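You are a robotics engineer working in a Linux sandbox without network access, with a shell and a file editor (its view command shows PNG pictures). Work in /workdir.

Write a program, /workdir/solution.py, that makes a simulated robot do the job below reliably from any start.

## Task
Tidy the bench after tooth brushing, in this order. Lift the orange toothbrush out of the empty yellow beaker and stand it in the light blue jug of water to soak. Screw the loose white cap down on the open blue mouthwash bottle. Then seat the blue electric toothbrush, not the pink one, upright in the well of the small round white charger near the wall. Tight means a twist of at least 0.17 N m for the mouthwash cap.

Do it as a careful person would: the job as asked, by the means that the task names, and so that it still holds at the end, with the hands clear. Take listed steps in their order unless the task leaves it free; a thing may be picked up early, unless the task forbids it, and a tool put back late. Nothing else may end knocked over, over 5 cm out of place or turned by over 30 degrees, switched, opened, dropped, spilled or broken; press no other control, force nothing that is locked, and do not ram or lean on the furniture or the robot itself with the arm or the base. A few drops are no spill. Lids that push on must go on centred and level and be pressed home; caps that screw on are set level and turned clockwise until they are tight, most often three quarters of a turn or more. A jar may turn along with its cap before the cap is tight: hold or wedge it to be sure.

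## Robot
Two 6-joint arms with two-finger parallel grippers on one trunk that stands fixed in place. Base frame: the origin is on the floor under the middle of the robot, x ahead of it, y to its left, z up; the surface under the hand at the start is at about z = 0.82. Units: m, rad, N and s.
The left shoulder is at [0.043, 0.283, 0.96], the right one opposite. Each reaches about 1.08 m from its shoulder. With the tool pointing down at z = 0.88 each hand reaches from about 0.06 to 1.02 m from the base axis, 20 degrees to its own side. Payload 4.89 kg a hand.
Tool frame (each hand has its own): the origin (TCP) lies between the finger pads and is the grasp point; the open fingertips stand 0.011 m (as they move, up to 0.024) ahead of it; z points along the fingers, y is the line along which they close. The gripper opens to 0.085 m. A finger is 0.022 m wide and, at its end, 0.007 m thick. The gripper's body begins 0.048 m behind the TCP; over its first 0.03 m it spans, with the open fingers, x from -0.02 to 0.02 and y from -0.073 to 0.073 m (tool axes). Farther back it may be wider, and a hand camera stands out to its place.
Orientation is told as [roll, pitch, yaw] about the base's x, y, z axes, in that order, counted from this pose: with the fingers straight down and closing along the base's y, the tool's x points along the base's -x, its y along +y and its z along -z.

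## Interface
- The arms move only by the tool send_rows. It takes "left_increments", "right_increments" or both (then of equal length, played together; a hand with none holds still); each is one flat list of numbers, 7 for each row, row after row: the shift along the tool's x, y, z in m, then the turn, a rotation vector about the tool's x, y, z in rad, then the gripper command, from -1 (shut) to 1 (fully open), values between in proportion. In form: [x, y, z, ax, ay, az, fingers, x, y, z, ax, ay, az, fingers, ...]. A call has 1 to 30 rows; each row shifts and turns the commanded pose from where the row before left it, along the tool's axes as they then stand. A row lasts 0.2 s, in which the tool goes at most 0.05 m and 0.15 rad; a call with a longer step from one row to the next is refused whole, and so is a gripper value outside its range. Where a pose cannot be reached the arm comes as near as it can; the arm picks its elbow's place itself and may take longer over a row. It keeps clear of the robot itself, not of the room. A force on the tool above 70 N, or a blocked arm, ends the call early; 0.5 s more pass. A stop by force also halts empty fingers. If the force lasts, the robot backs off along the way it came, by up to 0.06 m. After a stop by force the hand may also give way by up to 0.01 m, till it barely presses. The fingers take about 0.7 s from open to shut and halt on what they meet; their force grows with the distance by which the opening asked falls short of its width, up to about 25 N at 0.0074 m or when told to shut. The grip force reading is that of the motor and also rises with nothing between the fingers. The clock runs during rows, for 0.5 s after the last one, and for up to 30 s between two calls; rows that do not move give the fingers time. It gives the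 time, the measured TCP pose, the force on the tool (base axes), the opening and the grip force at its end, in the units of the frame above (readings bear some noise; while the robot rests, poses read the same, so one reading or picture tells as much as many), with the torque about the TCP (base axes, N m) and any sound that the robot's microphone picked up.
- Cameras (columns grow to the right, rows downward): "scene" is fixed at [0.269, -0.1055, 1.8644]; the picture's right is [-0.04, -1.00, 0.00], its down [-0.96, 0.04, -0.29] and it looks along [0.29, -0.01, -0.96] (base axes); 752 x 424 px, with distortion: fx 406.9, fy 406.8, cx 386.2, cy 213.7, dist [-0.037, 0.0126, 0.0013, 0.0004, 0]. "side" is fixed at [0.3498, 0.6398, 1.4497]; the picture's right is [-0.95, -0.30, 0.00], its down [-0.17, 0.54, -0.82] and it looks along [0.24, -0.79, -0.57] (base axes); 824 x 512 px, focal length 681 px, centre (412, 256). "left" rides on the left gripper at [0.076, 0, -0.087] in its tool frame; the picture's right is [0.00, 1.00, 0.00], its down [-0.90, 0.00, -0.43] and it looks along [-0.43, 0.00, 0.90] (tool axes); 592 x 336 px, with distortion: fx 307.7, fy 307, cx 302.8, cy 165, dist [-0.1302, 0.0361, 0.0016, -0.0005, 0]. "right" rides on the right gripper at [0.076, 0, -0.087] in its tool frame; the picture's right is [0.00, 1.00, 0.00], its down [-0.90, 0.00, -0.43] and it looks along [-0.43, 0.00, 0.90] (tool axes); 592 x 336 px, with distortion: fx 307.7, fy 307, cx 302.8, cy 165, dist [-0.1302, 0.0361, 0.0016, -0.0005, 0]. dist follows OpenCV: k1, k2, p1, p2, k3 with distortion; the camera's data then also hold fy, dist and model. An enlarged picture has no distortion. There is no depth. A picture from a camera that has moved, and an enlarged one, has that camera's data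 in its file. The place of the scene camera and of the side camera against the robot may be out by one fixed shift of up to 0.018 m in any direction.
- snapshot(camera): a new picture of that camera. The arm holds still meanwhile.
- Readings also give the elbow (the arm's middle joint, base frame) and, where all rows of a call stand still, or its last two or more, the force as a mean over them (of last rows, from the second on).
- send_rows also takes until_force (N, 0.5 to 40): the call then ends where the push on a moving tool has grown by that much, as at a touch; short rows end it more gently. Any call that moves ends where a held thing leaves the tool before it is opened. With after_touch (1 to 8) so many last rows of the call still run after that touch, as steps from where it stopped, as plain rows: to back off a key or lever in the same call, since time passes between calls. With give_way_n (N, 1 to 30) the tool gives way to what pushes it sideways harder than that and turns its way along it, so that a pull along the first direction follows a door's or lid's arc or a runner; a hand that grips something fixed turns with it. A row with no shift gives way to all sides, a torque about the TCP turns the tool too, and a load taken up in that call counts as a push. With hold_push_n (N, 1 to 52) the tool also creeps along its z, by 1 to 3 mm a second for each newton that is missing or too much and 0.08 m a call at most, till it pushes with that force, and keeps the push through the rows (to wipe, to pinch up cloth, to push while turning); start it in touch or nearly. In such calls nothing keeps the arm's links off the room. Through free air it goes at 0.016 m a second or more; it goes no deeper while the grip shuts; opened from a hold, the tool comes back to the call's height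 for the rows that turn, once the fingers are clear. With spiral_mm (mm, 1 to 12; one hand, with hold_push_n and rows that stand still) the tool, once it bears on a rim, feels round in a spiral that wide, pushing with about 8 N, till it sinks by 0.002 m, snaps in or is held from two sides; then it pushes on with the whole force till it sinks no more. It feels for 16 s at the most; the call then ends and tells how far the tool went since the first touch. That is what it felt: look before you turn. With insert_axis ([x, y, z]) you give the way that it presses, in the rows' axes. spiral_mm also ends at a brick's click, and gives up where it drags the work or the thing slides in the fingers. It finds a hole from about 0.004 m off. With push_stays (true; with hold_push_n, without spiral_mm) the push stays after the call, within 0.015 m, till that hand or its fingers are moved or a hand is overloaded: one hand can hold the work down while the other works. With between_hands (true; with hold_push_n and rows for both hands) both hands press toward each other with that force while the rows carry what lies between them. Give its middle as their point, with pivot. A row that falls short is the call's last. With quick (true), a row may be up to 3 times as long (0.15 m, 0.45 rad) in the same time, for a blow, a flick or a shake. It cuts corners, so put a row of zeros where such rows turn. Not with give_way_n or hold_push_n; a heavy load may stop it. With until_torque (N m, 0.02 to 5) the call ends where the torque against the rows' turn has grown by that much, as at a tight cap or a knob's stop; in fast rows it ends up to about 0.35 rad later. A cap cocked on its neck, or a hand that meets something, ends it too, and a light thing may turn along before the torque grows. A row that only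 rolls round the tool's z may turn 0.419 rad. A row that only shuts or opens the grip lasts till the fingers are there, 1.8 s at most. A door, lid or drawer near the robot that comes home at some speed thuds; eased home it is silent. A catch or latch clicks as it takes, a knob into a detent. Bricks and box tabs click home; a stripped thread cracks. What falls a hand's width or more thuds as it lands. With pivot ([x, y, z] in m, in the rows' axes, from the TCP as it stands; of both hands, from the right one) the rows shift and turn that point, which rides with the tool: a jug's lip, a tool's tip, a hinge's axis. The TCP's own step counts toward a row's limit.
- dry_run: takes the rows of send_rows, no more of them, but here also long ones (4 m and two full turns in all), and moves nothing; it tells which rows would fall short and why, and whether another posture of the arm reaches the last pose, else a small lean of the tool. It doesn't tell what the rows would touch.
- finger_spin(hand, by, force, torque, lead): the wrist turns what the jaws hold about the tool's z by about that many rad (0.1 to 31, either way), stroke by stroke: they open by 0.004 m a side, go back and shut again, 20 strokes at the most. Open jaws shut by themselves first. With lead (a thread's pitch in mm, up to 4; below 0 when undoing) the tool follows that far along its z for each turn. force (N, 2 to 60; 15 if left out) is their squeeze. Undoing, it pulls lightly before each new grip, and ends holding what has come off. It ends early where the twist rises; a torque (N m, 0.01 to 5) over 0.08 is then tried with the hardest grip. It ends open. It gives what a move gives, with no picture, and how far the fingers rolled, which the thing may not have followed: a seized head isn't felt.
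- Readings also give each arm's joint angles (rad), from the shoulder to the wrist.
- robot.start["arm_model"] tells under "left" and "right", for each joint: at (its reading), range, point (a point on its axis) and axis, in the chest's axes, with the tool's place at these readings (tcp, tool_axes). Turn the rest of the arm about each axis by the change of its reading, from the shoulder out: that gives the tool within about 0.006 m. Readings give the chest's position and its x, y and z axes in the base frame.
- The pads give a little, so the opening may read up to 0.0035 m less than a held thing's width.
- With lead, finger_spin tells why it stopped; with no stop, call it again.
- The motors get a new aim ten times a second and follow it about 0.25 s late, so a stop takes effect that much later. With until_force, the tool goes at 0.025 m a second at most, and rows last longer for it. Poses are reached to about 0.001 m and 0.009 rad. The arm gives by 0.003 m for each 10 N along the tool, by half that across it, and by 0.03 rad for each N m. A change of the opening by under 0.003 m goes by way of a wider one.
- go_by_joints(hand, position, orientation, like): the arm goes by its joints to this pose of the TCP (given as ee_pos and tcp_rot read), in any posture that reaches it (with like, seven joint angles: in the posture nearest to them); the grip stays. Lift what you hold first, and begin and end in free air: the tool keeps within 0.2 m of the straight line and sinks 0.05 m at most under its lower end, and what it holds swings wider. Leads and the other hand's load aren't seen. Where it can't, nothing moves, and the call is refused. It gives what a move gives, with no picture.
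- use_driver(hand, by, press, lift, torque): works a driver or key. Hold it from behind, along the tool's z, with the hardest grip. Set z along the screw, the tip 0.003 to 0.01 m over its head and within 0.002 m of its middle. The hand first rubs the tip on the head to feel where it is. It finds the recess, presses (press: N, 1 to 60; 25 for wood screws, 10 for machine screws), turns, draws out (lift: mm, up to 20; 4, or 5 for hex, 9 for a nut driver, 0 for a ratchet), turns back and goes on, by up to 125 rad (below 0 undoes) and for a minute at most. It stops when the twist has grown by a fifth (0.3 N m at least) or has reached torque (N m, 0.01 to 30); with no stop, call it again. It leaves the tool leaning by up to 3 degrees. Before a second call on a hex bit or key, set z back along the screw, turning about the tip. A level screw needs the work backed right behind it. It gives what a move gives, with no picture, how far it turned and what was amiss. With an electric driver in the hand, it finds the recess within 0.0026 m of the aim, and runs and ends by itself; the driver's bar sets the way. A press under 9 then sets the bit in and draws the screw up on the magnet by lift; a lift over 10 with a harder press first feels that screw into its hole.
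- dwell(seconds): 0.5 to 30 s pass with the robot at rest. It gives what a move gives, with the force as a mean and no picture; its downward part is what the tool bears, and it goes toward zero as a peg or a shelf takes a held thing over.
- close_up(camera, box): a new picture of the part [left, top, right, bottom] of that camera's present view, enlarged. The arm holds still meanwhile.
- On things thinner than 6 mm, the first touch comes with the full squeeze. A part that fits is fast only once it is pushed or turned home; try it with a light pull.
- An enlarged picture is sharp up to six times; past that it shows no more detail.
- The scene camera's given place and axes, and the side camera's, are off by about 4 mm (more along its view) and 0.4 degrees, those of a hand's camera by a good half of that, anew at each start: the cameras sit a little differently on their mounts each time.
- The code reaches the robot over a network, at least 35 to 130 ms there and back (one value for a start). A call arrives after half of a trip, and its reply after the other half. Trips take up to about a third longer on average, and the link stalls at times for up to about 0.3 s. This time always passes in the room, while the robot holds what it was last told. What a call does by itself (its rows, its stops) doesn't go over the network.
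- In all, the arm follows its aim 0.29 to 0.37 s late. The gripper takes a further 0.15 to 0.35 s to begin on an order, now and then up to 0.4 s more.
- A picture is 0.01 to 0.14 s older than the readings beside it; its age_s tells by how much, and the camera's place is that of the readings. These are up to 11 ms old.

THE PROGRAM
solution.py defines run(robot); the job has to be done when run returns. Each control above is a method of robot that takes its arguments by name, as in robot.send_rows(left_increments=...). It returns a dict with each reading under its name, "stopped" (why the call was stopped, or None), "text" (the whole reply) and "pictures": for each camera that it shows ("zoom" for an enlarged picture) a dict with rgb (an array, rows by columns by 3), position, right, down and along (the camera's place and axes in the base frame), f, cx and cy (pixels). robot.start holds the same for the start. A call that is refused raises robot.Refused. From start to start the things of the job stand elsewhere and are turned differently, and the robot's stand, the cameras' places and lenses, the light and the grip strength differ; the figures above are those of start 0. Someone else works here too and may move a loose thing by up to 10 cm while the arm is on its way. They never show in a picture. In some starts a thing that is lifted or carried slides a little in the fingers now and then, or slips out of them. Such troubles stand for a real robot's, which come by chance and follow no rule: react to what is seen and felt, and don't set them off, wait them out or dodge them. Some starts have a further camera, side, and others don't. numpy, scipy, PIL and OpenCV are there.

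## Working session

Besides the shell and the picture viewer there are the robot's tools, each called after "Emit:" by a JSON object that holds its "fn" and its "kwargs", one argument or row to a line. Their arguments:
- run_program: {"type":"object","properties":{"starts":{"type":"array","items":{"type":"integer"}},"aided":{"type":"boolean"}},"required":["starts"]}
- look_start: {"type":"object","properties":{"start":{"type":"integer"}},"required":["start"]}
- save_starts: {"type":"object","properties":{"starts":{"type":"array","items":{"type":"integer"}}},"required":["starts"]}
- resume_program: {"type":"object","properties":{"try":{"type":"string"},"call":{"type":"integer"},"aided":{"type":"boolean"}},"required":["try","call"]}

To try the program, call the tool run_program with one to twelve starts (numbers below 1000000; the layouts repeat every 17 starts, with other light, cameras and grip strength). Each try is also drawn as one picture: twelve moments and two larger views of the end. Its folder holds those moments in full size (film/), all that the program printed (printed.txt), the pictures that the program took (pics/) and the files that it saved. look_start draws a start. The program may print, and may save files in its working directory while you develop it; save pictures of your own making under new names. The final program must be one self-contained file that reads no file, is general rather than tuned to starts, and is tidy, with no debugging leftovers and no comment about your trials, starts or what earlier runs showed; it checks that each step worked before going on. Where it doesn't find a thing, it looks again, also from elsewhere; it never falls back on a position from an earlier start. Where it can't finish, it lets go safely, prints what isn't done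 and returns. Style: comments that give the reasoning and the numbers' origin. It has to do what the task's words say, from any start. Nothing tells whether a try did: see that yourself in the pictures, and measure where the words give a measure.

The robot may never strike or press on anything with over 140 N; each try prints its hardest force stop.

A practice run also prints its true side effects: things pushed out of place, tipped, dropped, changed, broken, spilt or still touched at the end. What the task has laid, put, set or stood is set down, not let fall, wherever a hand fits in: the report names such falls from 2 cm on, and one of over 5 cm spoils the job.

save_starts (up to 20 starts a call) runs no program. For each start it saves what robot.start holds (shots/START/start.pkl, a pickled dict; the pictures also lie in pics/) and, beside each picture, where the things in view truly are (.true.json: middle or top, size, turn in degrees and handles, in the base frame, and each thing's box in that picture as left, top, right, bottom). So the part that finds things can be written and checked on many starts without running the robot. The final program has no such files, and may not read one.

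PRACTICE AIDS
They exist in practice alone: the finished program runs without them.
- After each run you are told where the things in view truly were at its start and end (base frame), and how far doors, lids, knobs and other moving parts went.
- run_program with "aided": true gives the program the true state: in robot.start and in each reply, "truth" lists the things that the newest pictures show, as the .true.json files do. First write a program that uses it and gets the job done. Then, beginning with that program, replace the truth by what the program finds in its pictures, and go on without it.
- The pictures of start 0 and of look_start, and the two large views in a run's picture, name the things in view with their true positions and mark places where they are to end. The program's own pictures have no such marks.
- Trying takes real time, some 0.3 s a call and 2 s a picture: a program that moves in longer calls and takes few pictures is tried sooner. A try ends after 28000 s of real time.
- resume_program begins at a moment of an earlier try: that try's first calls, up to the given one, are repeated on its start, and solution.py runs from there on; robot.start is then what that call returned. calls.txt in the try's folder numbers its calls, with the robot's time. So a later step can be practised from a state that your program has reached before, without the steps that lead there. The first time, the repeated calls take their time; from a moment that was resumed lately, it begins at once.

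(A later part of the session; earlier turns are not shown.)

```bash
cd /workdir; cat dev/p1b_things.py; cat dev/p2_vision.py
```

```text
# ---------------------------------------------------------------------------
# The things of the job. Sizes are measured off close pictures of them. Hues are
# in degrees, in pictures balanced so that the bench comes out grey.
# ---------------------------------------------------------------------------
class Colour(NamedTuple):
    hue: float
    spread: float       # half way to the nearest hue on the bench that is not meant
    vivid: float        # least saturation

    @property
    def paled(self):
        """Gloss pales a face that is turned to the light; once a thing is found, such faces count too."""
        return self._replace(vivid=0.6 * self.vivid)


class Disc(NamedTuple):
    """A round thing, known by one level circle on it."""
    name: str
    radius: float
    height: float
    shade: str          # the circle's inside against its outside: 'light', 'dark' or 'colour'
    colour: Colour      # None for white or grey
    outline: tuple      # (radius, top) of the posts that cover the thing


class Rod(NamedTuple):
    """A brush. Its foot is the end that it is to stand on; it is gripped near the other."""
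    name: str
    colour: Colour
    radius: float
    length: float
    coloured: tuple     # the stretch that has the colour, counted from the foot
    widths: tuple       # (distance from the foot, width of the colour there)
    balance: float      # where its weight acts, judged by its shape; from the foot
    grip: float         # from the foot
    opening: float      # of the fingers as they come and go
    angles: tuple       # between fingers and brush, the best first
    lean: float         # away from the hand as it is let go


JUG = Disc('jug', 0.0495, BENCH + 0.15, 'colour', Colour(203, 12, 0.14), ((0.052, BENCH + 0.15), (0.09, BENCH + 0.13)))
MOUTH = Disc('bottle', 0.0105, BENCH + 0.108, 'dark', Colour(194, 10, 0.3),
             ((0.022, BENCH + 0.08), (0.015, BENCH + 0.112)))
CAP = Disc('cap', 0.015, BENCH + 0.018, 'light', None, ((0.015, BENCH + 0.018),))
CUP = CAP._replace(radius=0.0125, shade='dark')         # the cap upside down
ON_SIDE = BENCH + 2 * CAP.radius                        # its height as it lies on its side
SHUT_CAP = CAP._replace(name='bottle', height=BENCH + 0.112, outline=MOUTH.outline)
PERCHED_CAP = SHUT_CAP._replace(height=MOUTH.height + CAP.height - BENCH)       # resting on the neck's rim
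WELL = Disc('charger', 0.0168, BENCH + 0.04, 'dark', None, ((0.04, BENCH + 0.055),))
ORANGE = Rod('orange toothbrush', Colour(29, 8, 0.52), radius=0.006, length=0.182, coloured=(0.025, 0.182),
             widths=((0, 0.003), (0.024, 0.003), (0.028, 0.006), (0.076, 0.007), (0.086, 0.012), (0.094, 0.005),
                     (0.117, 0.005), (0.123, 0.013), (0.182, 0.011)),
             balance=0.11, grip=0.157, opening=0.04, angles=(45, 60, 75), lean=6)
ELECTRIC = Rod('electric toothbrush', Colour(214, 9, 0.22), radius=0.0143, length=0.243, coloured=(0, 0.155),
               widths=((0, 0.027), (0.11, 0.029), (0.148, 0.022), (0.158, 0),
                       (0.217, 0), (0.222, 0.008), (0.243, 0.008)),
               balance=0.08, grip=0.138, opening=0.044, angles=(48, 58, 42), lean=0)


# ---------------------------------------------------------------------------
# Pictures. Only the hand cameras are used: they go where the view is clear,
# and the robot can measure their mounting error itself.
# ---------------------------------------------------------------------------
def blur(image, sigma):
    return cv2.GaussianBlur(image, (0, 0), sigma)


class View:
    """One picture without its distortion, and where it was taken from."""

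    def __init__(self, picture, arm, robot_balls):
        self.arm = arm
        self.stated = (np.array(picture['position'], float),
                       np.column_stack([picture['right'], picture['down'], picture['along']]))
        # The stated centre counts from the picture's corner, OpenCV's from the first pixel's middle.
        self.lens = np.array([[picture['f'], 0, picture['cx'] - 0.5],
                              [0, picture.get('fy', picture['f']), picture['cy'] - 0.5], [0, 0, 1]])
        self.rgb = np.asarray(picture['rgb'], np.float32)[..., :3]
        if picture.get('dist') is not None:
            self.rgb = cv2.undistort(self.rgb, self.lens, np.array(picture['dist'], float))
        self.grey = np.log(self.rgb.mean(2) + 8)         # in logs, edges look alike in any light
        self.clear = np.ones_like(self.grey)             # 0 where the robot hides the room
        self.clear[:2], self.clear[-2:], self.clear[:, :2], self.clear[:, -2:] = 0, 0, 0, 0
        for ball, depth in zip(robot_balls, self.local(robot_balls[:, :3])[:, 2]):
            if depth > ball[3] + 0.01:
                centre = self.pixels(ball[:3]).clip(-9999, 9999).astype(int)
                cv2.circle(self.clear, tuple(centre.tolist()), int(self.lens[0, 0] * (ball[3] + 0.003) / depth), 0, -1)

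    def shows(self, colour):
        """How well each pixel matches a colour, from 0 to 1, once the bench is made grey."""
        hue, saturation, _ = cv2.split(cv2.cvtColor(blur(self.rgb, 0.7) / self.arm.tint, cv2.COLOR_RGB2HSV))
        if colour is None:
            return ((0.22 - saturation) / 0.1).clip(0, 1)
        off = np.abs((hue - colour.hue + 180) % 360 - 180)
        return ((colour.spread - off) / 4 + 0.5).clip(0, 1) * ((saturation - colour.vivid) / 0.12 + 0.5).clip(0, 1)

    def frame(self, mount=None):
        (position, axes), mount = self.stated, self.arm.mount if mount is None else mount
        return position + axes @ mount[:3], axes @ Rotation.from_rotvec(mount[3:]).as_matrix()

    @property
    def position(self):
        return self.frame()[0]

    def local(self, points):
        position, axes = self.frame()
        return (np.asarray(points) - position) @ axes

    def pixels(self, points):
        seen = self.local(points) @ self.lens.T
        return seen[..., :2] / np.maximum(seen[..., 2:], 1e-6)

    def rays(self, pixels, mount=None):
        pixels = np.asarray(pixels, float)
        flat = np.concatenate([pixels, np.ones_like(pixels[..., :1])], -1)
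        return flat @ np.linalg.inv(self.lens).T @ self.frame(mount)[1].T

    def at_height(self, pixels, height, mount=None):
        position, rays = self.frame(mount)[0], self.rays(pixels, mount)
        return position + rays * ((height - position[2]) / rays[..., 2])[..., None]

    def on(self, grid, image):
        """The image as it lies on a plane in the room."""
        position, axes = self.frame()
        warp = self.lens @ axes.T @ np.column_stack([grid.across, grid.down, grid.corner - position])
        return cv2.warpPerspective(image, warp, grid.size, flags=cv2.INTER_LINEAR | cv2.WARP_INVERSE_MAP)


class Grid:
    """A raster of square cells on a plane; by default level, columns along x and rows along y."""

    def __init__(self, middle, extent, cell, across=(1, 0, 0), down=(0, 1, 0)):
        self.cell, self.across, self.down = cell, cell * np.array(across, float), cell * np.array(down, float)
        self.size = tuple(2 * int(round(e / cell)) + 1 for e in np.broadcast_to(extent, 2))
        self.corner = np.asarray(middle, float) - self.size[0] // 2 * self.across - self.size[1] // 2 * self.down

    def point(self, row, column):
        return self.corner + np.multiply.outer(row, self.down) + np.multiply.outer(column, self.across)


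def peak(score):
    """Row and column of the highest score, to a fraction of a cell, and that score."""
    index = np.array(np.unravel_index(np.argmax(score), score.shape))
    best, fine = float(score[tuple(index)]), index.astype(float)
    for axis, step in enumerate(np.eye(2, dtype=int)):
        if 0 < index[axis] < score.shape[axis] - 1:
            before, after = score[tuple(index - step)], score[tuple(index + step)]
            fine[axis] += (after - before) / (2 * (2 * best - before - after) + 1e-12)
    return (*fine, best)


def calibrate(views):
    """The camera's shift and turn off its stated place, from the bench's marbling.

    The stated place is some 2 mm and 0.25 degrees off. Views with the hand turned
    different ways then disagree on where a patch of bench lies; the true mount is
    the one that makes them agree.
    """
    grid, half, slack = Grid([0.5, np.mean([v.position[1] for v in views]), BENCH], (0.25, 0.45), 0.001), 20, 10
    plans = []
    for view in views:
        grey, clear = view.on(grid, view.grey), view.on(grid, view.clear)
        marbling = blur(grey, 1.2) - blur(grey, 7)
        # Marbling is faint. Strong contrast belongs to things, which stand off the plane.
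        spoilt = ((np.abs(marbling) > 0.12) | (clear < 1)).astype(np.uint8)
        plans.append((marbling, cv2.dilate(spoilt, np.ones((2 * half + 5,) * 2, np.uint8))))
    matches, edge = [], half + slack
    for (a, (first, spoilt_a)), (b, (second, spoilt_b)) in itertools.combinations(zip(views, plans), 2):
        spots = []
        for r, c in itertools.product(range(edge, grid.size[1] - edge, 30), range(edge, grid.size[0] - edge, 30)):
            if not (spoilt_a[r, c] or spoilt_b[r, c]):
                row, column, score = peak(cv2.matchTemplate(second[r - edge:r + edge, c - edge:c + edge],
                                                            first[r - half:r + half, c - half:c + half],
                                                            cv2.TM_CCOEFF_NORMED))
                if score > 0.6:
                    spots.append([grid.point(r, c), grid.point(r + row - slack, c + column - slack)])
        if spots:
            matches.append((a, a.pixels(np.array(spots)[:, 0]), b, b.pixels(np.array(spots)[:, 1])))
    spread = np.array([0.0025] * 3 + [deg(0.25)] * 3)

    def misfit(unknown):
        gaps = [a.at_height(in_a, BENCH, unknown * spread) - b.at_height(in_b, BENCH, unknown * spread)
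                for a, in_a, b, in_b in matches]
        return np.concatenate([*(gap[:, :2].ravel() / 0.002 for gap in gaps), unknown])
    fit = least_squares(misfit, np.zeros(6), loss='soft_l1', f_scale=0.5)
    #DBG
    print('   calibrate', sum(len(m[1]) for m in matches), (fit.x * spread * 1000).round(1), np.median(np.abs(fit.fun)).round(2))
    #END
    return fit.x * spread


def stereo(a, b):
    """Heights of what view a shows, from a view b taken level beside it.

    Laid flat on the bench, the two pictures differ only where something stands
    off it: by base * h / (H - h) along the line between the cameras, H being their
    height. Returns the grid and a height for each cell, NaN where there is no match.
    """
    base, above, cell = apart(a.position, b.position), a.position[2] - BENCH, 0.0018
    along = heading(bearing(b.position - a.position))
    # Search from the floor up to 0.31 m above the bench.
    least, most = (int(base * h / (above - h) / cell) for h in (-BENCH - 0.1, 0.31))
    grid = Grid(a.at_height(a.lens[:2, 2], BENCH) - along * most * cell / 2, (0.55 + most * cell / 2, 0.45), cell,
                along, np.cross(UP, along))
    plans, clear = [], [view.on(grid, view.clear) >= 1 for view in (a, b)]
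    for seed, view in enumerate((a, b)):
        logs = np.log(view.rgb + 8)
        plan = view.on(grid, logs - np.median(logs[view.clear > 0], 0)) * 90 + 170
        noise = np.random.default_rng(seed).integers(0, 255, plan.shape)    # hidden parts must match nothing
        plans.append(np.where(clear[seed][..., None], plan, noise).clip(0, 255).astype(np.uint8))
    matcher = cv2.StereoSGBM_create(least, (most - least) // 16 * 16 + 16, 5, P1=150, P2=1200, disp12MaxDiff=1,
                                    preFilterCap=31, uniquenessRatio=15, speckleWindowSize=40, speckleRange=2)
    shift = matcher.compute(*plans) / 16
    rows, columns = np.indices(shift.shape)
    sound = (shift >= least) & clear[0] & clear[1][rows, (columns - shift).astype(int).clip(0, grid.size[0] - 1)]
    return grid, np.where(sound, BENCH + above * shift * cell / (base + shift * cell), np.nan).astype(np.float32)


def surface_points(row):
    """Points on whatever stands on the bench, from a row of views.

    One pair alone makes stray points. A point is kept where two pairs or more
    agree on it, and more agree than see through it to something lower.
    """
    pairs = [(a.position, *stereo(a, b)) for a, b in [*zip(row, row[1:]), *zip(row[1:], row)]]
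    points = []
    for eye, grid, heights in pairs:
        rows, columns = np.nonzero(heights > BENCH + 0.012)
        shares = (eye[2] - heights[rows, columns]) / (eye[2] - BENCH)
        points.append(eye + (grid.point(rows, columns) - eye) * shares[:, None])
    points = np.vstack(points)
    points = points[np.unique((points / 0.003).astype(int) @ [1, 2000, 4000000], return_index=True)[1]]
    agree, doubt = np.zeros((2, len(points)))
    for eye, grid, heights in pairs:
        flat = eye + (points - eye) * ((eye[2] - BENCH) / (eye[2] - points[:, 2:]))
        cells = [(flat - grid.corner) @ step / grid.cell ** 2 for step in (grid.down, grid.across)]
        highest = cv2.dilate(np.nan_to_num(heights, nan=-1), np.ones((3, 3), np.uint8))
        here, near = (ndimage.map_coordinates(image, cells, order=0, cval=np.nan) for image in (heights, highest))
        agree += np.fmin(np.abs(here - points[:, 2]), np.abs(near - points[:, 2])) < 0.007
        doubt += np.isfinite(here) & (near < points[:, 2] - 0.012)
    return np.vstack(clusters(points[(agree >= 3) & (agree > doubt)], 0.006, 30))


def bench_tint(views):
    """The bench's colour in this camera and light. It fills the brighter part of a survey picture."""
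    pixels = np.vstack([view.rgb[view.clear > 0][::7] for view in views])
    return np.median(pixels[pixels.sum(1) > np.percentile(pixels.sum(1), 60)], 0)


def overlay(views, grid, images):
    """The mean of the images as laid on a plane: what is on that plane comes out sharp.

    Where only one of many views sees a cell, the mean there is toned down.
    """
    seen = sum(view.on(grid, view.clear) for view in views)
    total = sum(view.on(grid, image * view.clear) for view, image in zip(views, images))
    return total / np.maximum(seen, min(len(views), 3))


def share_of(views, colour, spot):
    """How much of what lies within 0.01 m of the spot has the colour."""
    return overlay(views, Grid(spot, 0.01, 0.002), [view.shows(colour) for view in views]).mean()


def bare_places(views):
    """Places 0.03 m apart, within easy reach, with nothing but bench for 0.035 m around; the map misses flat things."""
    grid, likeness = Grid([0.56, 0, BENCH], (0.21, 0.51), 0.005), []
    for view in views:
        # The arms' shadows darken the bench by up to a third, but leave its hue.
        logs = np.log((blur(view.rgb, 1.5) + 1) / view.arm.tint)
        likeness.append(np.float32((np.abs(logs.mean(2)) < 0.5) & (np.ptp(logs, axis=2) < 0.15)))
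    bare = ndimage.minimum_filter(overlay(views, grid, likeness), 15, mode='constant') > 0.7
    return grid.point(*6 * np.argwhere(bare[::6, ::6]).T)


def face(view, disc):
    """An image in which the disc is lighter than what surrounds it."""
    return view.shows(disc.colour) if disc.shade == 'colour' else view.grey * (1 if disc.shade == 'light' else -1)


def find_discs(views, disc, middle, extent):
    """The places within `extent` of `middle` where the disc fits, the best first.

    The score is the share of its outline along which the picture's slope points to
    the centre, so it does not depend on the light; the colour inside weighs it.
    """
    cells = 8                                           # to the radius
    grid = Grid([*middle[:2], disc.height], np.add(extent, disc.radius), disc.radius / cells)
    colours, slopes, seen = [view.shows(disc.colour) for view in views], 0, 0
    for view, colour in zip(views, colours):
        pixel = np.linalg.norm(view.position - [*middle[:2], disc.height]) / view.lens[0, 0]
        image = blur(face(view, disc), max(0.4, grid.cell / pixel / 3))
        slope = np.array(np.gradient(blur(view.on(grid, image), 0.8)))
        # Where a white thing should be, anything coloured is just in the way.
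        weight = cv2.erode(view.on(grid, view.clear * (1 if disc.colour else colour)), np.ones((3, 3), np.uint8))
        slopes, seen = slopes + weight * slope / np.sqrt(np.sum(slope ** 2, 0) + 0.015 ** 2), seen + weight
    slopes /= np.maximum(seen, min(len(views), 3))
    offsets = np.mgrid[-cells - 2:cells + 3, -cells - 2:cells + 3].astype(np.float32)
    radii = np.hypot(*offsets) + 1e-6
    ring = np.exp(-(radii - cells) ** 2)
    score = -sum(cv2.filter2D(slope, -1, ring * offset / radii / ring.sum(), borderType=cv2.BORDER_CONSTANT)
                 for slope, offset in zip(slopes, offsets))
    score *= (2 * blur(overlay(views, grid, colours), cells / 2)).clip(0, 1)
    spots = []
    while len(spots) < 12 and score.max() > 0.3:
        row, column, _ = peak(score)
        spots.append(grid.point(row, column))
        cv2.circle(score, (int(column), int(row)), 2 * cells, 0, -1)
        #DBG
        SCORES[tuple(spots[-1])] = round(_, 2)
        #END
    return spots


def edges(view, image, starts, ends):
    """Where the image falls most steeply on each line from start to end; hidden lines are left out."""
    shares = np.linspace(0, 1, 61)
    pixels = view.pixels(starts[:, None] + (ends - starts)[:, None] * shares[:, None])
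    profile, clear = (ndimage.map_coordinates(layer, pixels[..., ::-1].transpose(2, 0, 1), order=1)
                      for layer in (image, view.clear))
    fall = -ndimage.gaussian_filter1d(profile, 2, axis=1, order=1, mode='nearest')
    # The middle of the steepest stretch is steadier than its one steepest step.
    nearby = np.abs(np.arange(len(shares)) - fall.argmax(1)[:, None]) <= 6
    weight = (fall - 0.6 * fall.max(1, keepdims=True)).clip(0) * nearby + 1e-12
    share = weight @ shares / weight.sum(1)
    return (starts + (ends - starts) * share[:, None])[(clear.min(1) > 0.99) & (fall.max(1) > 0.002)]


def fit_disc(view, disc, spot):
    """The disc's centre from its edge in an enlarged picture; None unless that edge is a true circle."""
    spokes = turn(UP, np.linspace(0, 2 * np.pi, 90, endpoint=False)) @ [disc.radius, 0, 0]
    rim = edges(view, blur(face(view, disc), 1), spot + 0.8 * spokes, spot + 1.2 * spokes)[:, :2]
    if len(rim) < 33:
        return None
    fit = least_squares(lambda c: (np.linalg.norm(rim - c[:2], axis=1) - c[2]) / disc.radius,
                        [*spot[:2], disc.radius], loss='cauchy', f_scale=0.015)
    #DBG
    print('     fit', disc.name, fit.x, 'on', np.sum(np.abs(fit.fun) < 0.025), 'of', len(rim))
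    #END
    if np.sum(np.abs(fit.fun) < 0.025) < 33 or abs(fit.x[2] / disc.radius - 1) > 0.12:
        return None
    return np.array([*fit.x[:2], spot[2]])


def find_cap(views, points):
    """The top of the cap whichever way up it lies, if there is a lump that is low, small and white."""
    high = points[:, 2] > BENCH + 0.04
    low = points[~high]
    # The cap gives some 1300 points, and they spread 0.007 m beyond its edge.
    for lump in clusters(low[KDTree(points[high, :2]).query(low[:, :2])[0] > 0.008], 0.006, 850):
        middle, top = np.median(lump, 0), np.percentile(lump[:, 2], 90)
        radius = np.percentile(np.hypot(*(lump - middle)[:, :2].T), 90)
        if radius < CAP.radius + 0.011 and share_of(views, None, middle) > 0.9:
            return [np.array([*middle[:2], min(CAP.height, ON_SIDE, key=lambda height: abs(height + 0.003 - top))])]
    return []


def rib_heading(view, spot):
    """The way that the ribs run on a cap that lies on its side, or None if none show."""
    plan = blur(view.on(Grid(spot, 0.007, 0.0002), view.grey), 1)
    down, across = np.gradient(plan)
    # Squared as complex numbers, the slopes on both flanks of a rib add up.
    squares = (across + 1j * down) ** 2
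    #DBG
    print('     ribs', np.degrees(np.angle(-squares.sum()) / 2).round(1), abs(squares.sum()) / np.abs(squares).sum())
    #END
    return np.angle(-squares.sum()) / 2 if abs(squares.sum()) > 0.6 * np.abs(squares).sum() else None


def crossing(views, points):
    """Where the lines of sight to the points meet, and by how much they miss it."""
    aside = [np.eye(3) - np.outer(*[unit(point - view.position)] * 2) for view, point in zip(views, points)]
    spot = np.linalg.solve(sum(aside), sum(a @ point for a, point in zip(aside, points)))
    return spot, max(np.linalg.norm(a @ (spot - point)) for a, point in zip(aside, points))


class Line(NamedTuple):
    """Where a brush is: its foot, and the direction from its top to its foot."""
    foot: np.ndarray
    axis: np.ndarray

    def at(self, along):
        return self.foot - np.multiply.outer(along, self.axis)

    def balls(self, rod):
        return beads(*self.at([rod.radius, rod.length - rod.radius]), rod.radius, 0.012)

    def seen_from(self, pose):
        """The same line in the frame of a tool at that pose."""
        return Line((self.foot - pose[:3]) @ tool_axes(pose), self.axis @ tool_axes(pose))

    def placed(self, pose):
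        """The way back: from the tool's frame to the base's."""
        return Line(pose[:3] + tool_axes(pose) @ self.foot, tool_axes(pose) @ self.axis)


def find_rod(views, rod, middle, extent, cell, shun=()):
    """Roughly where the brush is, either way round, or None; it is not sought within the posts to `shun`.

    The cells that have its colour in nearly all views make up its body.
    """
    images = [np.dstack([view.shows(rod.colour) * view.clear, view.clear]) for view in views]
    points = []
    for height in np.arange(BENCH, BENCH + 0.21, cell):
        grid = Grid([*middle[:2], height], extent, cell)
        coloured, seen = cv2.split(sum(view.on(grid, image) for view, image in zip(views, images)))
        points.append(grid.point(*np.nonzero(coloured > 0.72 * np.maximum(seen, 3))))
    points = np.vstack(points)
    if len(points) and shun:
        points = points[gap_to_posts(dots(points), shun) > 0.01]
    # A white patch or key parts the colour; cells of 0.012 m bridge such gaps.
    for own in clusters(points, 0.012, 30)[:5]:
        centre = own.mean(0)
        axes = np.linalg.svd(own - centre, full_matrices=False)[2]
        along, aside = (own - centre) @ axes[0], (own - centre) @ axes[2]
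        ends = np.percentile(along, [0.2, 99.8])
        #DBG
        print('   rod',rod.name,len(own),(centre+np.outer(ends,axes[0])).round(4).tolist(),'len',np.ptp(ends).round(3),'std',((own-centre)@axes.T).std(0).round(4),'skew',ends.sum().round(3))
        #END
        if 0.035 < np.ptp(ends) < 0.26 and aside.std() < 0.6 * rod.radius + 0.002:
            return Line(centre + (np.mean(ends) + np.mean(rod.coloured)) * axes[0], axes[0])
    return None


def mid_plane(view, colour, radius, a, b, reach):
    """The normal of the plane from the camera through the middle of a coloured rod, or None.

    The rod is sought within `reach` of the line from a to b. Both its edges are
    blurred alike, so its middle is truer than either.
    """
    cell, across = 0.0005, unit(np.cross(b - a, a - view.position))
    grid = Grid((a + b) / 2, (reach + 3 * radius, np.linalg.norm(b - a) / 2), cell, across, unit(b - a))
    shares, sigma = np.linspace(0, 1, 40), 0.8 * radius / cell
    rows = np.round(shares * (grid.size[1] - 1)).astype(int)
    clear = ndimage.minimum_filter1d(view.on(grid, view.clear)[rows], int(2.8 * radius / cell), axis=1)
    # Closing along the rod mends the notch that a white key or patch cuts into its colour.
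    plan = ndimage.grey_closing(view.on(grid, view.shows(colour.paled)), (int(0.025 / cell), 1))[rows]
    # 1 on the middle of a band as wide as the rod, 0 on a wide patch of the colour.
    ridge = -ndimage.gaussian_filter1d(plan, sigma, order=2) * sigma ** 2 / 0.46
    columns = grid.size[0] // 2 + np.arange(-int(reach / cell), int(reach / cell) + 1)
    lines = columns[:, None, None] * (1 - shares) + columns[:, None] * shares
    cells = np.broadcast_arrays(np.arange(len(rows)), lines)
    total = ndimage.map_coordinates(ridge.clip(0) * clear, cells, order=1).sum(-1)
    best = np.unravel_index(np.argmax(total), total.shape)
    #DBG
    print('     mid_plane', np.round([(best[0] - len(columns) // 2) * .5, (best[1] - len(columns) // 2) * .5, total.max() / 40, clear[:, grid.size[0] // 2].mean()], 2))
    #END
    if total.max() < 0.15 * len(rows) or min(best) == 0 or max(best) == len(columns) - 1:
        return None
    # That ridge is broad; the colour's centroid in each row is sharper.
    own = plan * (np.abs(np.arange(grid.size[0]) - lines[best][:, None]) < 1.4 * radius / cell)
    middles = own @ np.arange(grid.size[0]) / (own.sum(1) + 1e-9)
    sound = (own.sum(1) > 0.5 * radius / cell) * clear[np.arange(len(rows)), lines[best].astype(int)]
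    ends = least_squares(lambda e: sound * (e[0] * (1 - shares) + e[1] * shares - middles),
                         columns[list(best)], loss='cauchy').x
    return unit(np.cross(*(grid.point(rows[[0, -1]], ends) - view.position)))


def slide_rod(views, rod, line, widest=1.0):
    """The line slid along itself till the width of the colour beside it matches the brush's; and how well.

    With a small `widest` only the colour's ends count, which look the same from all sides.
    """
    cell, gain = 0.001, 0
    stations, middle = np.arange(-0.02, rod.length + 0.02, cell), line.at(rod.length / 2)
    widths = np.interp(stations, *zip(*rod.widths), left=0, right=0)
    for view in views:
        # Seen aslant, each cross-section is an ellipse that spills over the stations beside it.
        sights = line.at(stations) - view.position
        slant = np.abs(sights @ line.axis) / np.linalg.norm(np.cross(sights, line.axis), axis=1) + 1e-6
        model = np.sqrt((widths ** 2 - (2 * (stations[:, None] - stations) / slant) ** 2).clip(0, widest ** 2)).max(1)
        across = np.cross(line.axis, unit(line.at(np.mean(rod.coloured)) - view.position))
        grid = Grid(middle, (rod.length / 2 + 0.1, 1.6 * rod.radius), cell, -line.axis, unit(across))
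        width = (cell * np.sum(view.on(grid, view.shows(rod.colour.paled)) > 0.5, 0)).clip(max=model.max())
        weight = view.on(grid, view.clear).min(0) * (across @ across)    # a view square on tells most
        gain = gain + 2 * np.correlate(weight * width, model) - np.correlate(weight, model ** 2)
    return line._replace(foot=line.at(cell * (np.argmax(gain) - len(gain) // 2))), gain.max()


def fit_rod(views, rod, line, reach):
    """Where the planes through the brush from several cameras meet; None if they do not."""
    ends, eyes = line.at(rod.coloured), np.array([view.position for view in views])
    normals = [mid_plane(view, rod.colour, rod.radius, *ends, reach) for view in views]
    if any(normal is None for normal in normals):
        return None
    normals, aside = np.array(normals), np.linalg.svd(line.axis[None])[2][1:]
    misses = np.sum(normals * eyes, 1)[:, None] - normals @ ends.T
    shifts, _, rank, _ = np.linalg.lstsq(normals @ aside.T, misses, rcond=0.2)
    ends, miss = ends + shifts.T @ aside, np.abs(normals @ aside.T @ shifts - misses).max()
    #DBG
    print('     fit_rod rank', rank, 'of', len(normals), 'miss', round(miss * 1000, 1))
    #END
    if rank < 2 or miss > 0.002:
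        return None
    axis = unit(ends[0] - ends[1])
    return Line(ends[0] + rod.coloured[0] * axis, axis)


def locate_rod(views, rod, middle, shun):
    """Where the brush is, from three views of the place; None if they do not agree."""
    line = find_rod(views, rod, middle, 0.16, 0.003, shun)
    line = line and fit_rod(views, rod, line, 0.025)
    if line is None:
        return None
    ways = [line, Line(line.at(sum(rod.coloured)), -line.axis)]
    # A brush that stands up at all stands on its foot; one that lies may point either way.
    line, _ = max((slide_rod(views, rod, way) for way in ways if way.axis[2] < 0.7), key=lambda fit: fit[1])
    return fit_rod(views, rod, line, 0.008)
```

```bash
cd /workdir; cat dev/p3_sight.py; cat /tmp/c5.py; cat tools/off2.py; cat tools/build.py
```

```text
# ---------------------------------------------------------------------------
# Looking
# ---------------------------------------------------------------------------
HEADINGS = deg(np.arange(-180, 180, 15))


class Sight:
    """Takes the cameras where they see, and keeps the room's map up to date."""

    def __init__(self, link, room, arms):
        self.link, self.room, self.arms = link, room, arms
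        self.spots = {}             # for each thing, where it may be, the likeliest first
        self.bare = None            # places where a thing could be laid down
        self.top = MOUTH            # what the top of the bottle looks like

    def picture(self, arm, spot=None, extent=None):
        """A picture from where the arm stands, enlarged on `extent` around `spot` if that is given."""
        box, balls = None, np.vstack([arm.balls, arm.other.balls])
        if spot is not None:
            lens, eye = self.link.robot.start['pictures'][arm.name], arm.to_base(CAMERA_AT)
            balls = balls[np.linalg.norm(balls[:, :3] - eye, axis=1) < np.linalg.norm(spot - eye)]
            local = (spot - eye) @ camera_axes(arm.pose)
            flat = local[:2] / local[2]
            middle = [lens['cx'], lens['cy']] + lens['f'] * flat * (1 + lens['dist'][0] * flat @ flat)
            size = np.array(lens['rgb'].shape[1::-1])
            # Enlarging shows no more detail past six times.
            half = size * max(1.15 * lens['f'] * extent / local[2] / size[1], 1 / 12)
            if half[1] < size[1] / 2.5:
                middle = middle.clip(half, size - half)
                box = np.round([*(middle - half), *(middle + half)]).astype(int).tolist()
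        if box:
            picture = self.link.call('close_up', camera=arm.name, box=box)['pictures']['zoom']
        else:
            picture = self.link.call('snapshot', camera=arm.name)['pictures'][arm.name]
        #DBG
        LOG.append(dict(arm=arm.name, picture=picture, balls=balls, spot=spot, pose=arm.pose, mount=arm.mount, tint=arm.tint, truth=dict(TRUTH), by=[f.name for f in __import__('traceback').extract_stack()[-5:-1]], t=self.link.readings['t']))
        #END
        return View(picture, arm, balls)

    # ----- the whole bench -----
    def sweep(self, arm):
        """Two rows of views over the arm's half of the bench, and two with the hand turned."""
        def shot(x, y, z, yaw, slant):
            arm.travel(view_pose(np.array([x, y * arm.side, z]), 0, deg(yaw), deg(slant)))
            return self.picture(arm)
        arm.other.park()
        arm.park()
        # From 0.5 m up, a row over the front of the bench and one over its middle see all
        # of it, up to the wall. Steps of 0.08 m keep neighbours alike enough to match.
        stations = np.arange(0.48, -0.01, -0.08)
        front = [shot(0.3, y, 1.33, 0, 22) for y in stations]
        back = [shot(0.58, y, 1.33, 0, 33) for y in stations[::-1]]
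        turned = [shot(0.45, y, 1.28, yaw * arm.side, 15) for y, yaw in ((0.4, -70), (0.15, 70))]
        return front, back, turned

    def survey(self):
        """Look over the whole bench, find the things roughly, and map the rest."""
        views, points = [], []
        for arm in self.arms[::-1]:
            front, back, turned = self.sweep(arm)
            if arm.tint is None:
                arm.tint, arm.mount = bench_tint(front), calibrate(front[1::2] + turned)
            views += front[::2] + back[::2] + turned
            points += [surface_points(front), surface_points(back)]
        points = np.vstack(points)
        self.room.reset(points)
        self.bare = bare_places(views)

        def solid(disc, spot):      # a true disc has points at its own height, and few above
            heights = points[np.hypot(*(points - spot)[:, :2].T) < disc.radius + 0.008, 2] - spot[2]
            return np.sum(np.abs(heights) < 0.007) > max(50, np.sum(heights > 0.02))

        def discs(disc):
            return [spot for spot in find_discs(views, disc, *whole) if solid(disc, spot)][:3]
        whole = np.array([0.65, 0.0]), (0.45, 0.7)
        # The bottle shows its mouth, or a cap that has been left or has fallen on it; below that it is blue.
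        for self.top in (MOUTH, SHUT_CAP, PERCHED_CAP):
            tops = [spot for spot in discs(self.top) if share_of(views, MOUTH.colour, spot - 0.06 * UP) > 0.3]
            if tops:
                break
        caps = find_cap(views, points) + discs(CAP) if self.top is MOUTH else []
        for disc, spots in ((self.top, tops), (CAP, caps), (JUG, discs(JUG)), (WELL, discs(WELL))):
            self.spots[disc.name] = spots
            if spots:
                self.room.stand(disc, spots[0])
        for rod in (ORANGE, ELECTRIC):
            line = find_rod(views, rod, *whole, 0.004, self.blue_things())
            self.spots[rod.name] = [line.at(np.mean(rod.coloured))] if line else []
        #DBG
        for name, spots in self.spots.items():
            print('  survey', name, [(s.round(3).tolist(), SCORES.get(tuple(s))) for s in spots], truth(name))
        #END
        self.room.chart()
        #DBG
        print('  wall', self.room.wall); LOG.append(dict(points=points.astype(np.float32)))
        #END

    def blue_things(self):
        """The posts of the things whose colour is near that of the electric brush."""
        return [post for disc in (JUG, MOUTH) for post in self.room.posts.get(disc.name, [])[:1]]

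    def known(self, thing):
        if not self.spots.get(thing.name):
            raise Trouble(f'the {thing.name} is not to be seen')
        return self.spots[thing.name][0]

    def nearest_arm(self, thing):
        return self.arms[int(self.known(thing)[1] < 0)]

    # ----- one thing -----
    def approach(self, arm, thing, spot, radius, distance, wish):
        """Aim the camera at the spot from about that distance, with a clear view of `radius` around it.

        `wish` scores the lines of sight: 1 outweighs a narrow place, or a view that is half hidden.
        """
        arm.asked = FULL_OPEN
        choices = np.array(list(itertools.product(distance + np.array([0, 0.06, 0.13, 0.22]), HEADINGS,
                                                  deg([4, 14, 24, 34, 44, 56, 68]))))
        poses = np.array([view_pose(spot, *choice) for choice in choices])
        gaps = arm.gaps(poses)
        ranges, poses, gaps = (part[gaps > ENOUGH] for part in (choices[:, :1], poses, gaps))
        sights = camera_axes(poses)[:, :, 2]
        rim = spot + turn(UP, HEADINGS[::4]) @ [radius, 0, 0]
        rays = np.linspace(rim, (spot - ranges * sights)[:, None], 50, axis=2)[:, :, 5:-7]
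        rays = np.concatenate([rays, np.zeros_like(rays[..., :1])], -1)
        hidden = np.minimum(self.room.gap(rays, (thing.name, 'bench')), gap_to_balls(rays, arm.other.balls)) < NARROW
        scores = wish(sights) - 2 * hidden.mean(1) + 20 * gaps.clip(max=0.03) - 1.5 * (ranges[:, 0] - distance)
        scores -= (0.03 * np.abs(wrap(poses[:, 3] - arm.pose[3]))
                   + 0.1 * np.linalg.norm(poses[:, :3] - arm.pose[:3], axis=1))
        # A mere look is not worth a narrow passage.
        arm.travel_to_best(poses, scores, narrow=0.012)

    @staticmethod
    def new_side(spot, slant, earlier):
        """The wish for a view slanted so many degrees off plumb, and well away from the earlier ones."""
        def wish(sights):
            between = [np.arccos((sights @ unit(spot - view.position)).clip(-1, 1)) for view in earlier]
            return (-0.4 * np.abs(np.arccos(-sights[:, 2]) - deg(slant))
                    - sum(3 * (deg(1.3 * slant) - angle).clip(0) for angle in between))
        return wish

    def spot_disc(self, arm, disc, guess):
        """The disc as seen from where the arm stands: the view, and its centre or None.

        It is first sought where it was, then as far off as someone may have moved it.
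        """
        disc = disc._replace(height=guess[2])
        for extent in (0.012, 0.115):
            view = self.picture(arm, guess, disc.radius + extent)
            for spot in find_discs([view], disc, guess, extent)[:2]:
                if extent > 0.1 or apart(spot, guess) > 0.008:
                    view = self.picture(arm, spot, disc.radius + 0.012)
                centre = fit_disc(view, disc, spot)
                if centre is not None:
                    return view, centre
        return view, None

    def disc(self, arm, disc):
        """The disc's centre, from two enlarged pictures taken from different sides."""
        for rank, guess in enumerate(self.spots.get(disc.name, [])):
            tried, sightings = [], []
            for _ in range(2 if rank else 4):
                self.approach(arm, disc, guess, disc.radius, 0.2 + 2 * disc.radius,
                              self.new_side(guess, 8 if disc is JUG else 20, tried))
                view, centre = self.spot_disc(arm, disc, guess)
                tried.append(view)
                if centre is None:
                    continue
                for other_view, other_centre in sightings:
                    spot, miss = crossing([other_view, view], [other_centre, centre])
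                    #DBG
                    print('  disc', disc.name, arm.name, spot, 'miss', round(miss * 1000, 2), truth(disc.name))
                    #END
                    if miss < 0.001 + disc.radius / 30 and abs(spot[2] - disc.height) < 0.003 + disc.radius / 4:
                        return self.note(disc, spot)
                sightings.append((view, centre))
                guess = centre
        raise Trouble(f'the {disc.name} is not to be seen')

    def note(self, disc, spot):
        self.spots[disc.name] = [spot]
        self.room.stand(disc, spot)
        return spot

    def disc_moved(self, arm, disc, tried):
        """Whether the disc has left its place, or None if the hand does not see it; the view joins `tried`."""
        known = self.known(disc)
        view, centre = self.spot_disc(arm, disc, known)
        tried.append(view)
        #DBG
        print('  stays', disc.name, centre, known, truth(disc.name))
        #END
        if centre is None:
            return None
        # One slanting view is good to about 2 mm.
        moved = apart(centre, known) > 0.003 + disc.radius / 10
        if moved:
            self.note(disc, centre)
        return moved

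    def other_sees_moved(self, arm, disc):
        """The same for the other hand, which looks past this one, if need be from three sides."""
        known, tried, moved = self.known(disc), [], None
        while moved is None and len(tried) < 3:
            self.approach(arm.other, disc, known, disc.radius, 0.25, self.new_side(known, 25, tried))
            moved = self.disc_moved(arm.other, disc, tried)
        return moved

    def cap_axis(self, arm):
        """The heading of the axis of a cap that lies on its side."""
        spot, tried = self.known(CAP), []
        for slant in (4, 20, 20):
            self.approach(arm, CAP, spot, CAP.radius, 0.23, self.new_side(spot, slant, tried))
            tried.append(self.picture(arm, spot, 2 * CAP.radius))
            yaw = rib_heading(tried[-1], spot)
            if yaw is not None:
                return yaw
        raise Trouble('the ribs of the fallen cap do not show')

    def cap_is_hollow(self, arm):
        """Whether the cap shows its inside from above."""
        spot = self.known(CAP)
        self.approach(arm, CAP, spot, CAP.radius, 0.23, self.new_side(spot, 4, []))
        view = self.picture(arm, spot, 2 * CAP.radius)
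        for guess in find_discs([view], CUP, spot, 0.012)[:1]:
            centre = fit_disc(view, CUP, guess)
            # The cap's shadow has a dark round edge too, but well off its middle.
            if centre is not None and apart(centre, spot) < 0.005:
                self.note(CAP, centre)
                return True
        return False

    def rod_stays(self, arm, rod, line):
        """Whether the brush is still where it was. If the hand about to grip it doubts that, the other looks too."""
        ends = line.at(rod.coloured)

        def confirms(view):
            normal = mid_plane(view, rod.colour, rod.radius, *ends, 0.008)
            #DBG
            print('  stays', rod.name, normal is not None and (ends - view.position) @ normal, slide_rod([view], rod, line)[0].foot - line.foot, truth(rod.name))
            #END
            return (normal is not None and np.abs((ends - view.position) @ normal).max() < 0.004
                    and np.linalg.norm(slide_rod([view], rod, line)[0].foot - line.foot) < 0.01)
        own = self.picture(arm)
        if confirms(own):
            return True
        self.approach(arm.other, rod, ends.mean(0), 0.02, 0.3, self.new_side(ends.mean(0), 40, [own]))
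        stays = confirms(self.picture(arm.other))
        arm.other.park()
        return stays

    def rod(self, arm, rod):
        """Where a brush stands or lies, from three sides whose views agree."""
        guess, views = self.known(rod), []
        while len(views) < 6:
            self.approach(arm, rod, guess + 0.02 * UP, 0.005, 0.28, self.new_side(guess, 40, views[-3:]))
            views.append(self.picture(arm))
            for pair in itertools.combinations(views[-4:-1], 2):
                line = locate_rod([*pair, views[-1]], rod, guess, self.blue_things())
                if line:
                    #DBG
                    print('  rod', rod.name, line.at([0, rod.length / 2, rod.length]).ravel(), truth(rod.name))
                    #END
                    return self.note_rod(rod, line)
        raise Trouble(f'the {rod.name} is not to be seen')

    def note_rod(self, rod, line):
        self.spots[rod.name] = [line.at(np.mean(rod.coloured))]
        self.room.lay(rod, line)
        self.room.chart()
        return line

    def rim_shows(self, arm, disc, rod):
        """Whether the brush's colour shows inside the disc's rim, seen from above."""
        rim = self.known(disc)
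        self.approach(arm, disc, rim, disc.radius, 0.3, self.new_side(rim, 4, []))
        view, grid = self.picture(arm, rim, disc.radius + 0.02), Grid(rim, disc.radius, 0.001)
        inside = np.linalg.norm(grid.point(*np.indices(grid.size)) - rim, axis=2) < disc.radius
        area = np.sum(view.on(grid, view.shows(rod.colour.paled))[inside]) * grid.cell ** 2
        #DBG
        print('  in rim', round(area * 1e6), truth(rod.name))
        #END
        return area > np.pi * rod.radius ** 2 / 2       # even end on, it shows twice as much

    def rod_at_hand(self, arm, rod, line):
        """Where a brush is that should be on `line`, at the hand: it can slide and pivot between the pads.

        The hand's own camera looks along those pads and cannot tell, so the other hand looks from the side.
        """
        closing, middle, own, tried = arm.axes[:, 1], line.at(np.mean(rod.coloured)), self.picture(arm), []
        for _ in range(3):
            self.approach(arm.other, rod, middle, 0.02, 0.3,
                          lambda sights: 1.5 * np.abs(sights @ closing) + self.new_side(middle, 20, tried)(sights))
            tried.append(self.picture(arm.other, middle, 0.13))
            for pivot in deg([0, 25, -25, 50, -50]):
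                axis = turn(closing, pivot) @ line.axis
                found = fit_rod([own, tried[-1]], rod, Line(line.at(rod.grip) + rod.grip * axis, axis), 0.045)
                # Whatever else has the colour does not pass between the pads.
                if found and np.linalg.norm(np.cross(found.foot - line.at(rod.grip), found.axis)) < 0.018:
                    found = slide_rod(tried[-1:], rod, found, rod.radius / 2)[0]
                    #DBG
                    print('  held', rod.name, 'foot moved', (found.foot - line.foot) * 1000, 'turned', np.degrees(angle_about(closing, line.axis, found.axis)).round(1), 'mid', found.at(rod.length / 2), truth(rod.name))
                    #END
                    return found
        raise Trouble(f'the {rod.name} is not to be seen at the hand')
exec(open('/workdir/tools/off2.py').read())
import glob,io,contextlib
old_tint,old_shows=bench_tint,View.shows
def tint2(views):
    pixels=np.vstack([view.rgb[view.clear>0][::7] for view in views])
    def brighter(p): return np.median(p[p.sum(1)>np.percentile(p.sum(1),60)],0)
    t=brighter(pixels[pixels.max(1)<245]); return t*(brighter(pixels)/t).max()
def mk(lit,gate):
  def shows(self,colour):
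    rgb=blur(self.rgb,.7); b=rgb/self.arm.tint; fl=b.max(2,keepdims=True)
    if colour and colour.hue==29: fl=np.maximum(fl,np.float32(lit)*(b[...,1:2]<gate))
    hue,saturation,_=cv2.split(cv2.cvtColor(np.where(rgb>245,fl,b).astype(np.float32),cv2.COLOR_RGB2HSV))
    if colour is None: return ((0.22-saturation)/0.1).clip(0,1)
    off=np.abs((hue-colour.hue+180)%360-180)
    return ((colour.spread-off)/4+.5).clip(0,1)*((saturation-colour.vivid)/.12+.5).clip(0,1)
  return shows

sys.path.insert(0,'/workdir/tools'); from mont import mont
ims=[];lab=[]
for run,level in (('034_start355',0),('034_start363',310),('034_start355',310),('034_start334',310)):
  with contextlib.redirect_stdout(io.StringIO()): job,log,vs,T=survey_of(run)
  P=[e for e in log if 'picture' in e]; c=np.array(T['toothbrush']['centre']); base=[tint2(vs[16:23]),tint2(vs[:7])]
  close=[e for e in P[32:] if e['by'][-1]=='rod' and 'soak_brush' in e['by']]; print(run,level,len(close)); close=close[:3]
  def ex(e):
        g=max(1,level/base[e['arm']=='right'][0]); p=dict(e['picture']); p['rgb']=(np.asarray(p['rgb'])*g).clip(0,255); return view_of(job,dict(e,picture=p))
  vs=[ex(e) for e in P[:32]]; cv=[ex(e) for e in close]
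  View.shows=mk(1.15,.88); job.arms[1].tint,job.arms[0].tint=tint2(vs[:7]),tint2(vs[16:23]); rod=ORANGE._replace(colour=ORANGE.colour._replace(vivid=.57))
  print(locate_rod(cv,rod,c,()),c)
  for v in cv:
    g=Grid(c-[0,0,.004],(.11,.045),.00055,(0,1,0),(1,0,0)); im=v.on(g,v.rgb)[...,::-1].astype(np.uint8); m=np.dstack([v.on(g,v.shows(k)) for k in (rod.colour,rod.colour,rod.colour.paled)])
    ims.append(np.vstack([im,(m*255).astype(np.uint8)[20:-20]])); lab.append(f'{run[4:]} {level}')
mont(ims,3,'/workdir/out/m2.png',None,lab)
import pickle,sys,time,re,os
os.environ.setdefault('OMP_NUM_THREADS','1')
src=''.join(open(f'/workdir/dev/{n}.py').read() for n in('p1_motion','dbg','p1b_things','p2_vision','p3_sight','p4_job'))
exec(compile(src,'dev','exec'))
def load(run):
    """job rebuilt from the first survey of a run"""
    log=pickle.load(open(f'/workdir/runs/{run}/log.pkl','rb'))
    n=int(run.split('start')[1])%17
    class Rb:
        start=pickle.load(open(f'/workdir/shots/{n}/start.pkl','rb'));Refused=KeyError
    job=Job(Rb);job.link.readings=dict(Rb.start)
    for a in job.arms:
        e=[e for e in log if e.get('arm')==a.name][-1];a.mount,a.tint=e['mount'],e['tint']
    return job,log
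def view_of(job,e):
    return View(e['picture'],job.arms[e['arm']=='right'],e['balls'])
def put(job,arm,pose,width=.085):
    r=job.link.readings;r[f'{arm.name}_ee_pos']=pose[:3];r[f'{arm.name}_width']=width
    r[f'{arm.name}_tcp_rot']=Rotation.from_matrix(tool_axes(pose)@FINGERS_DOWN).as_euler('xyz')
def survey_of(run):
    """job, log, views of the first survey (tint recomputed), truth"""
    job,log=load(run); sv=[e for e in log if 'picture' in e][:32]; vs=[view_of(job,e) for e in sv]; T={}
    for e in sv:
        for k,t in e['truth'].items(): T.setdefault(k,t)
    for a,o in ((job.arms[1],0),(job.arms[0],16)):
        a.tint=bench_tint(vs[o:o+7])
        if not np.any(a.mount): a.mount=calibrate(vs[o+1:o+7:2]+vs[o+14:o+16])
    return job,log,vs,T
def used(vs): return [v for o in (0,16) for v in vs[o:o+7:2]+vs[o+7:o+14:2]+vs[o+14:o+16]]
"""build.py [final]: concatenate the parts into solution.py"""
import sys,re
s=''.join(open(f'/workdir/dev/{n}.py').read() for n in('p1_motion','dbg','p1b_things','p2_vision','p3_sight','p4_job'))
if 'final' in sys.argv: s=re.sub(r'^ *#DBG\n.*?^ *#END\n','',s,flags=re.S|re.M)
open('/workdir/solution.py','w').write(s);compile(s,'solution.py','exec');print(s.count('\n'),'lines')
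```

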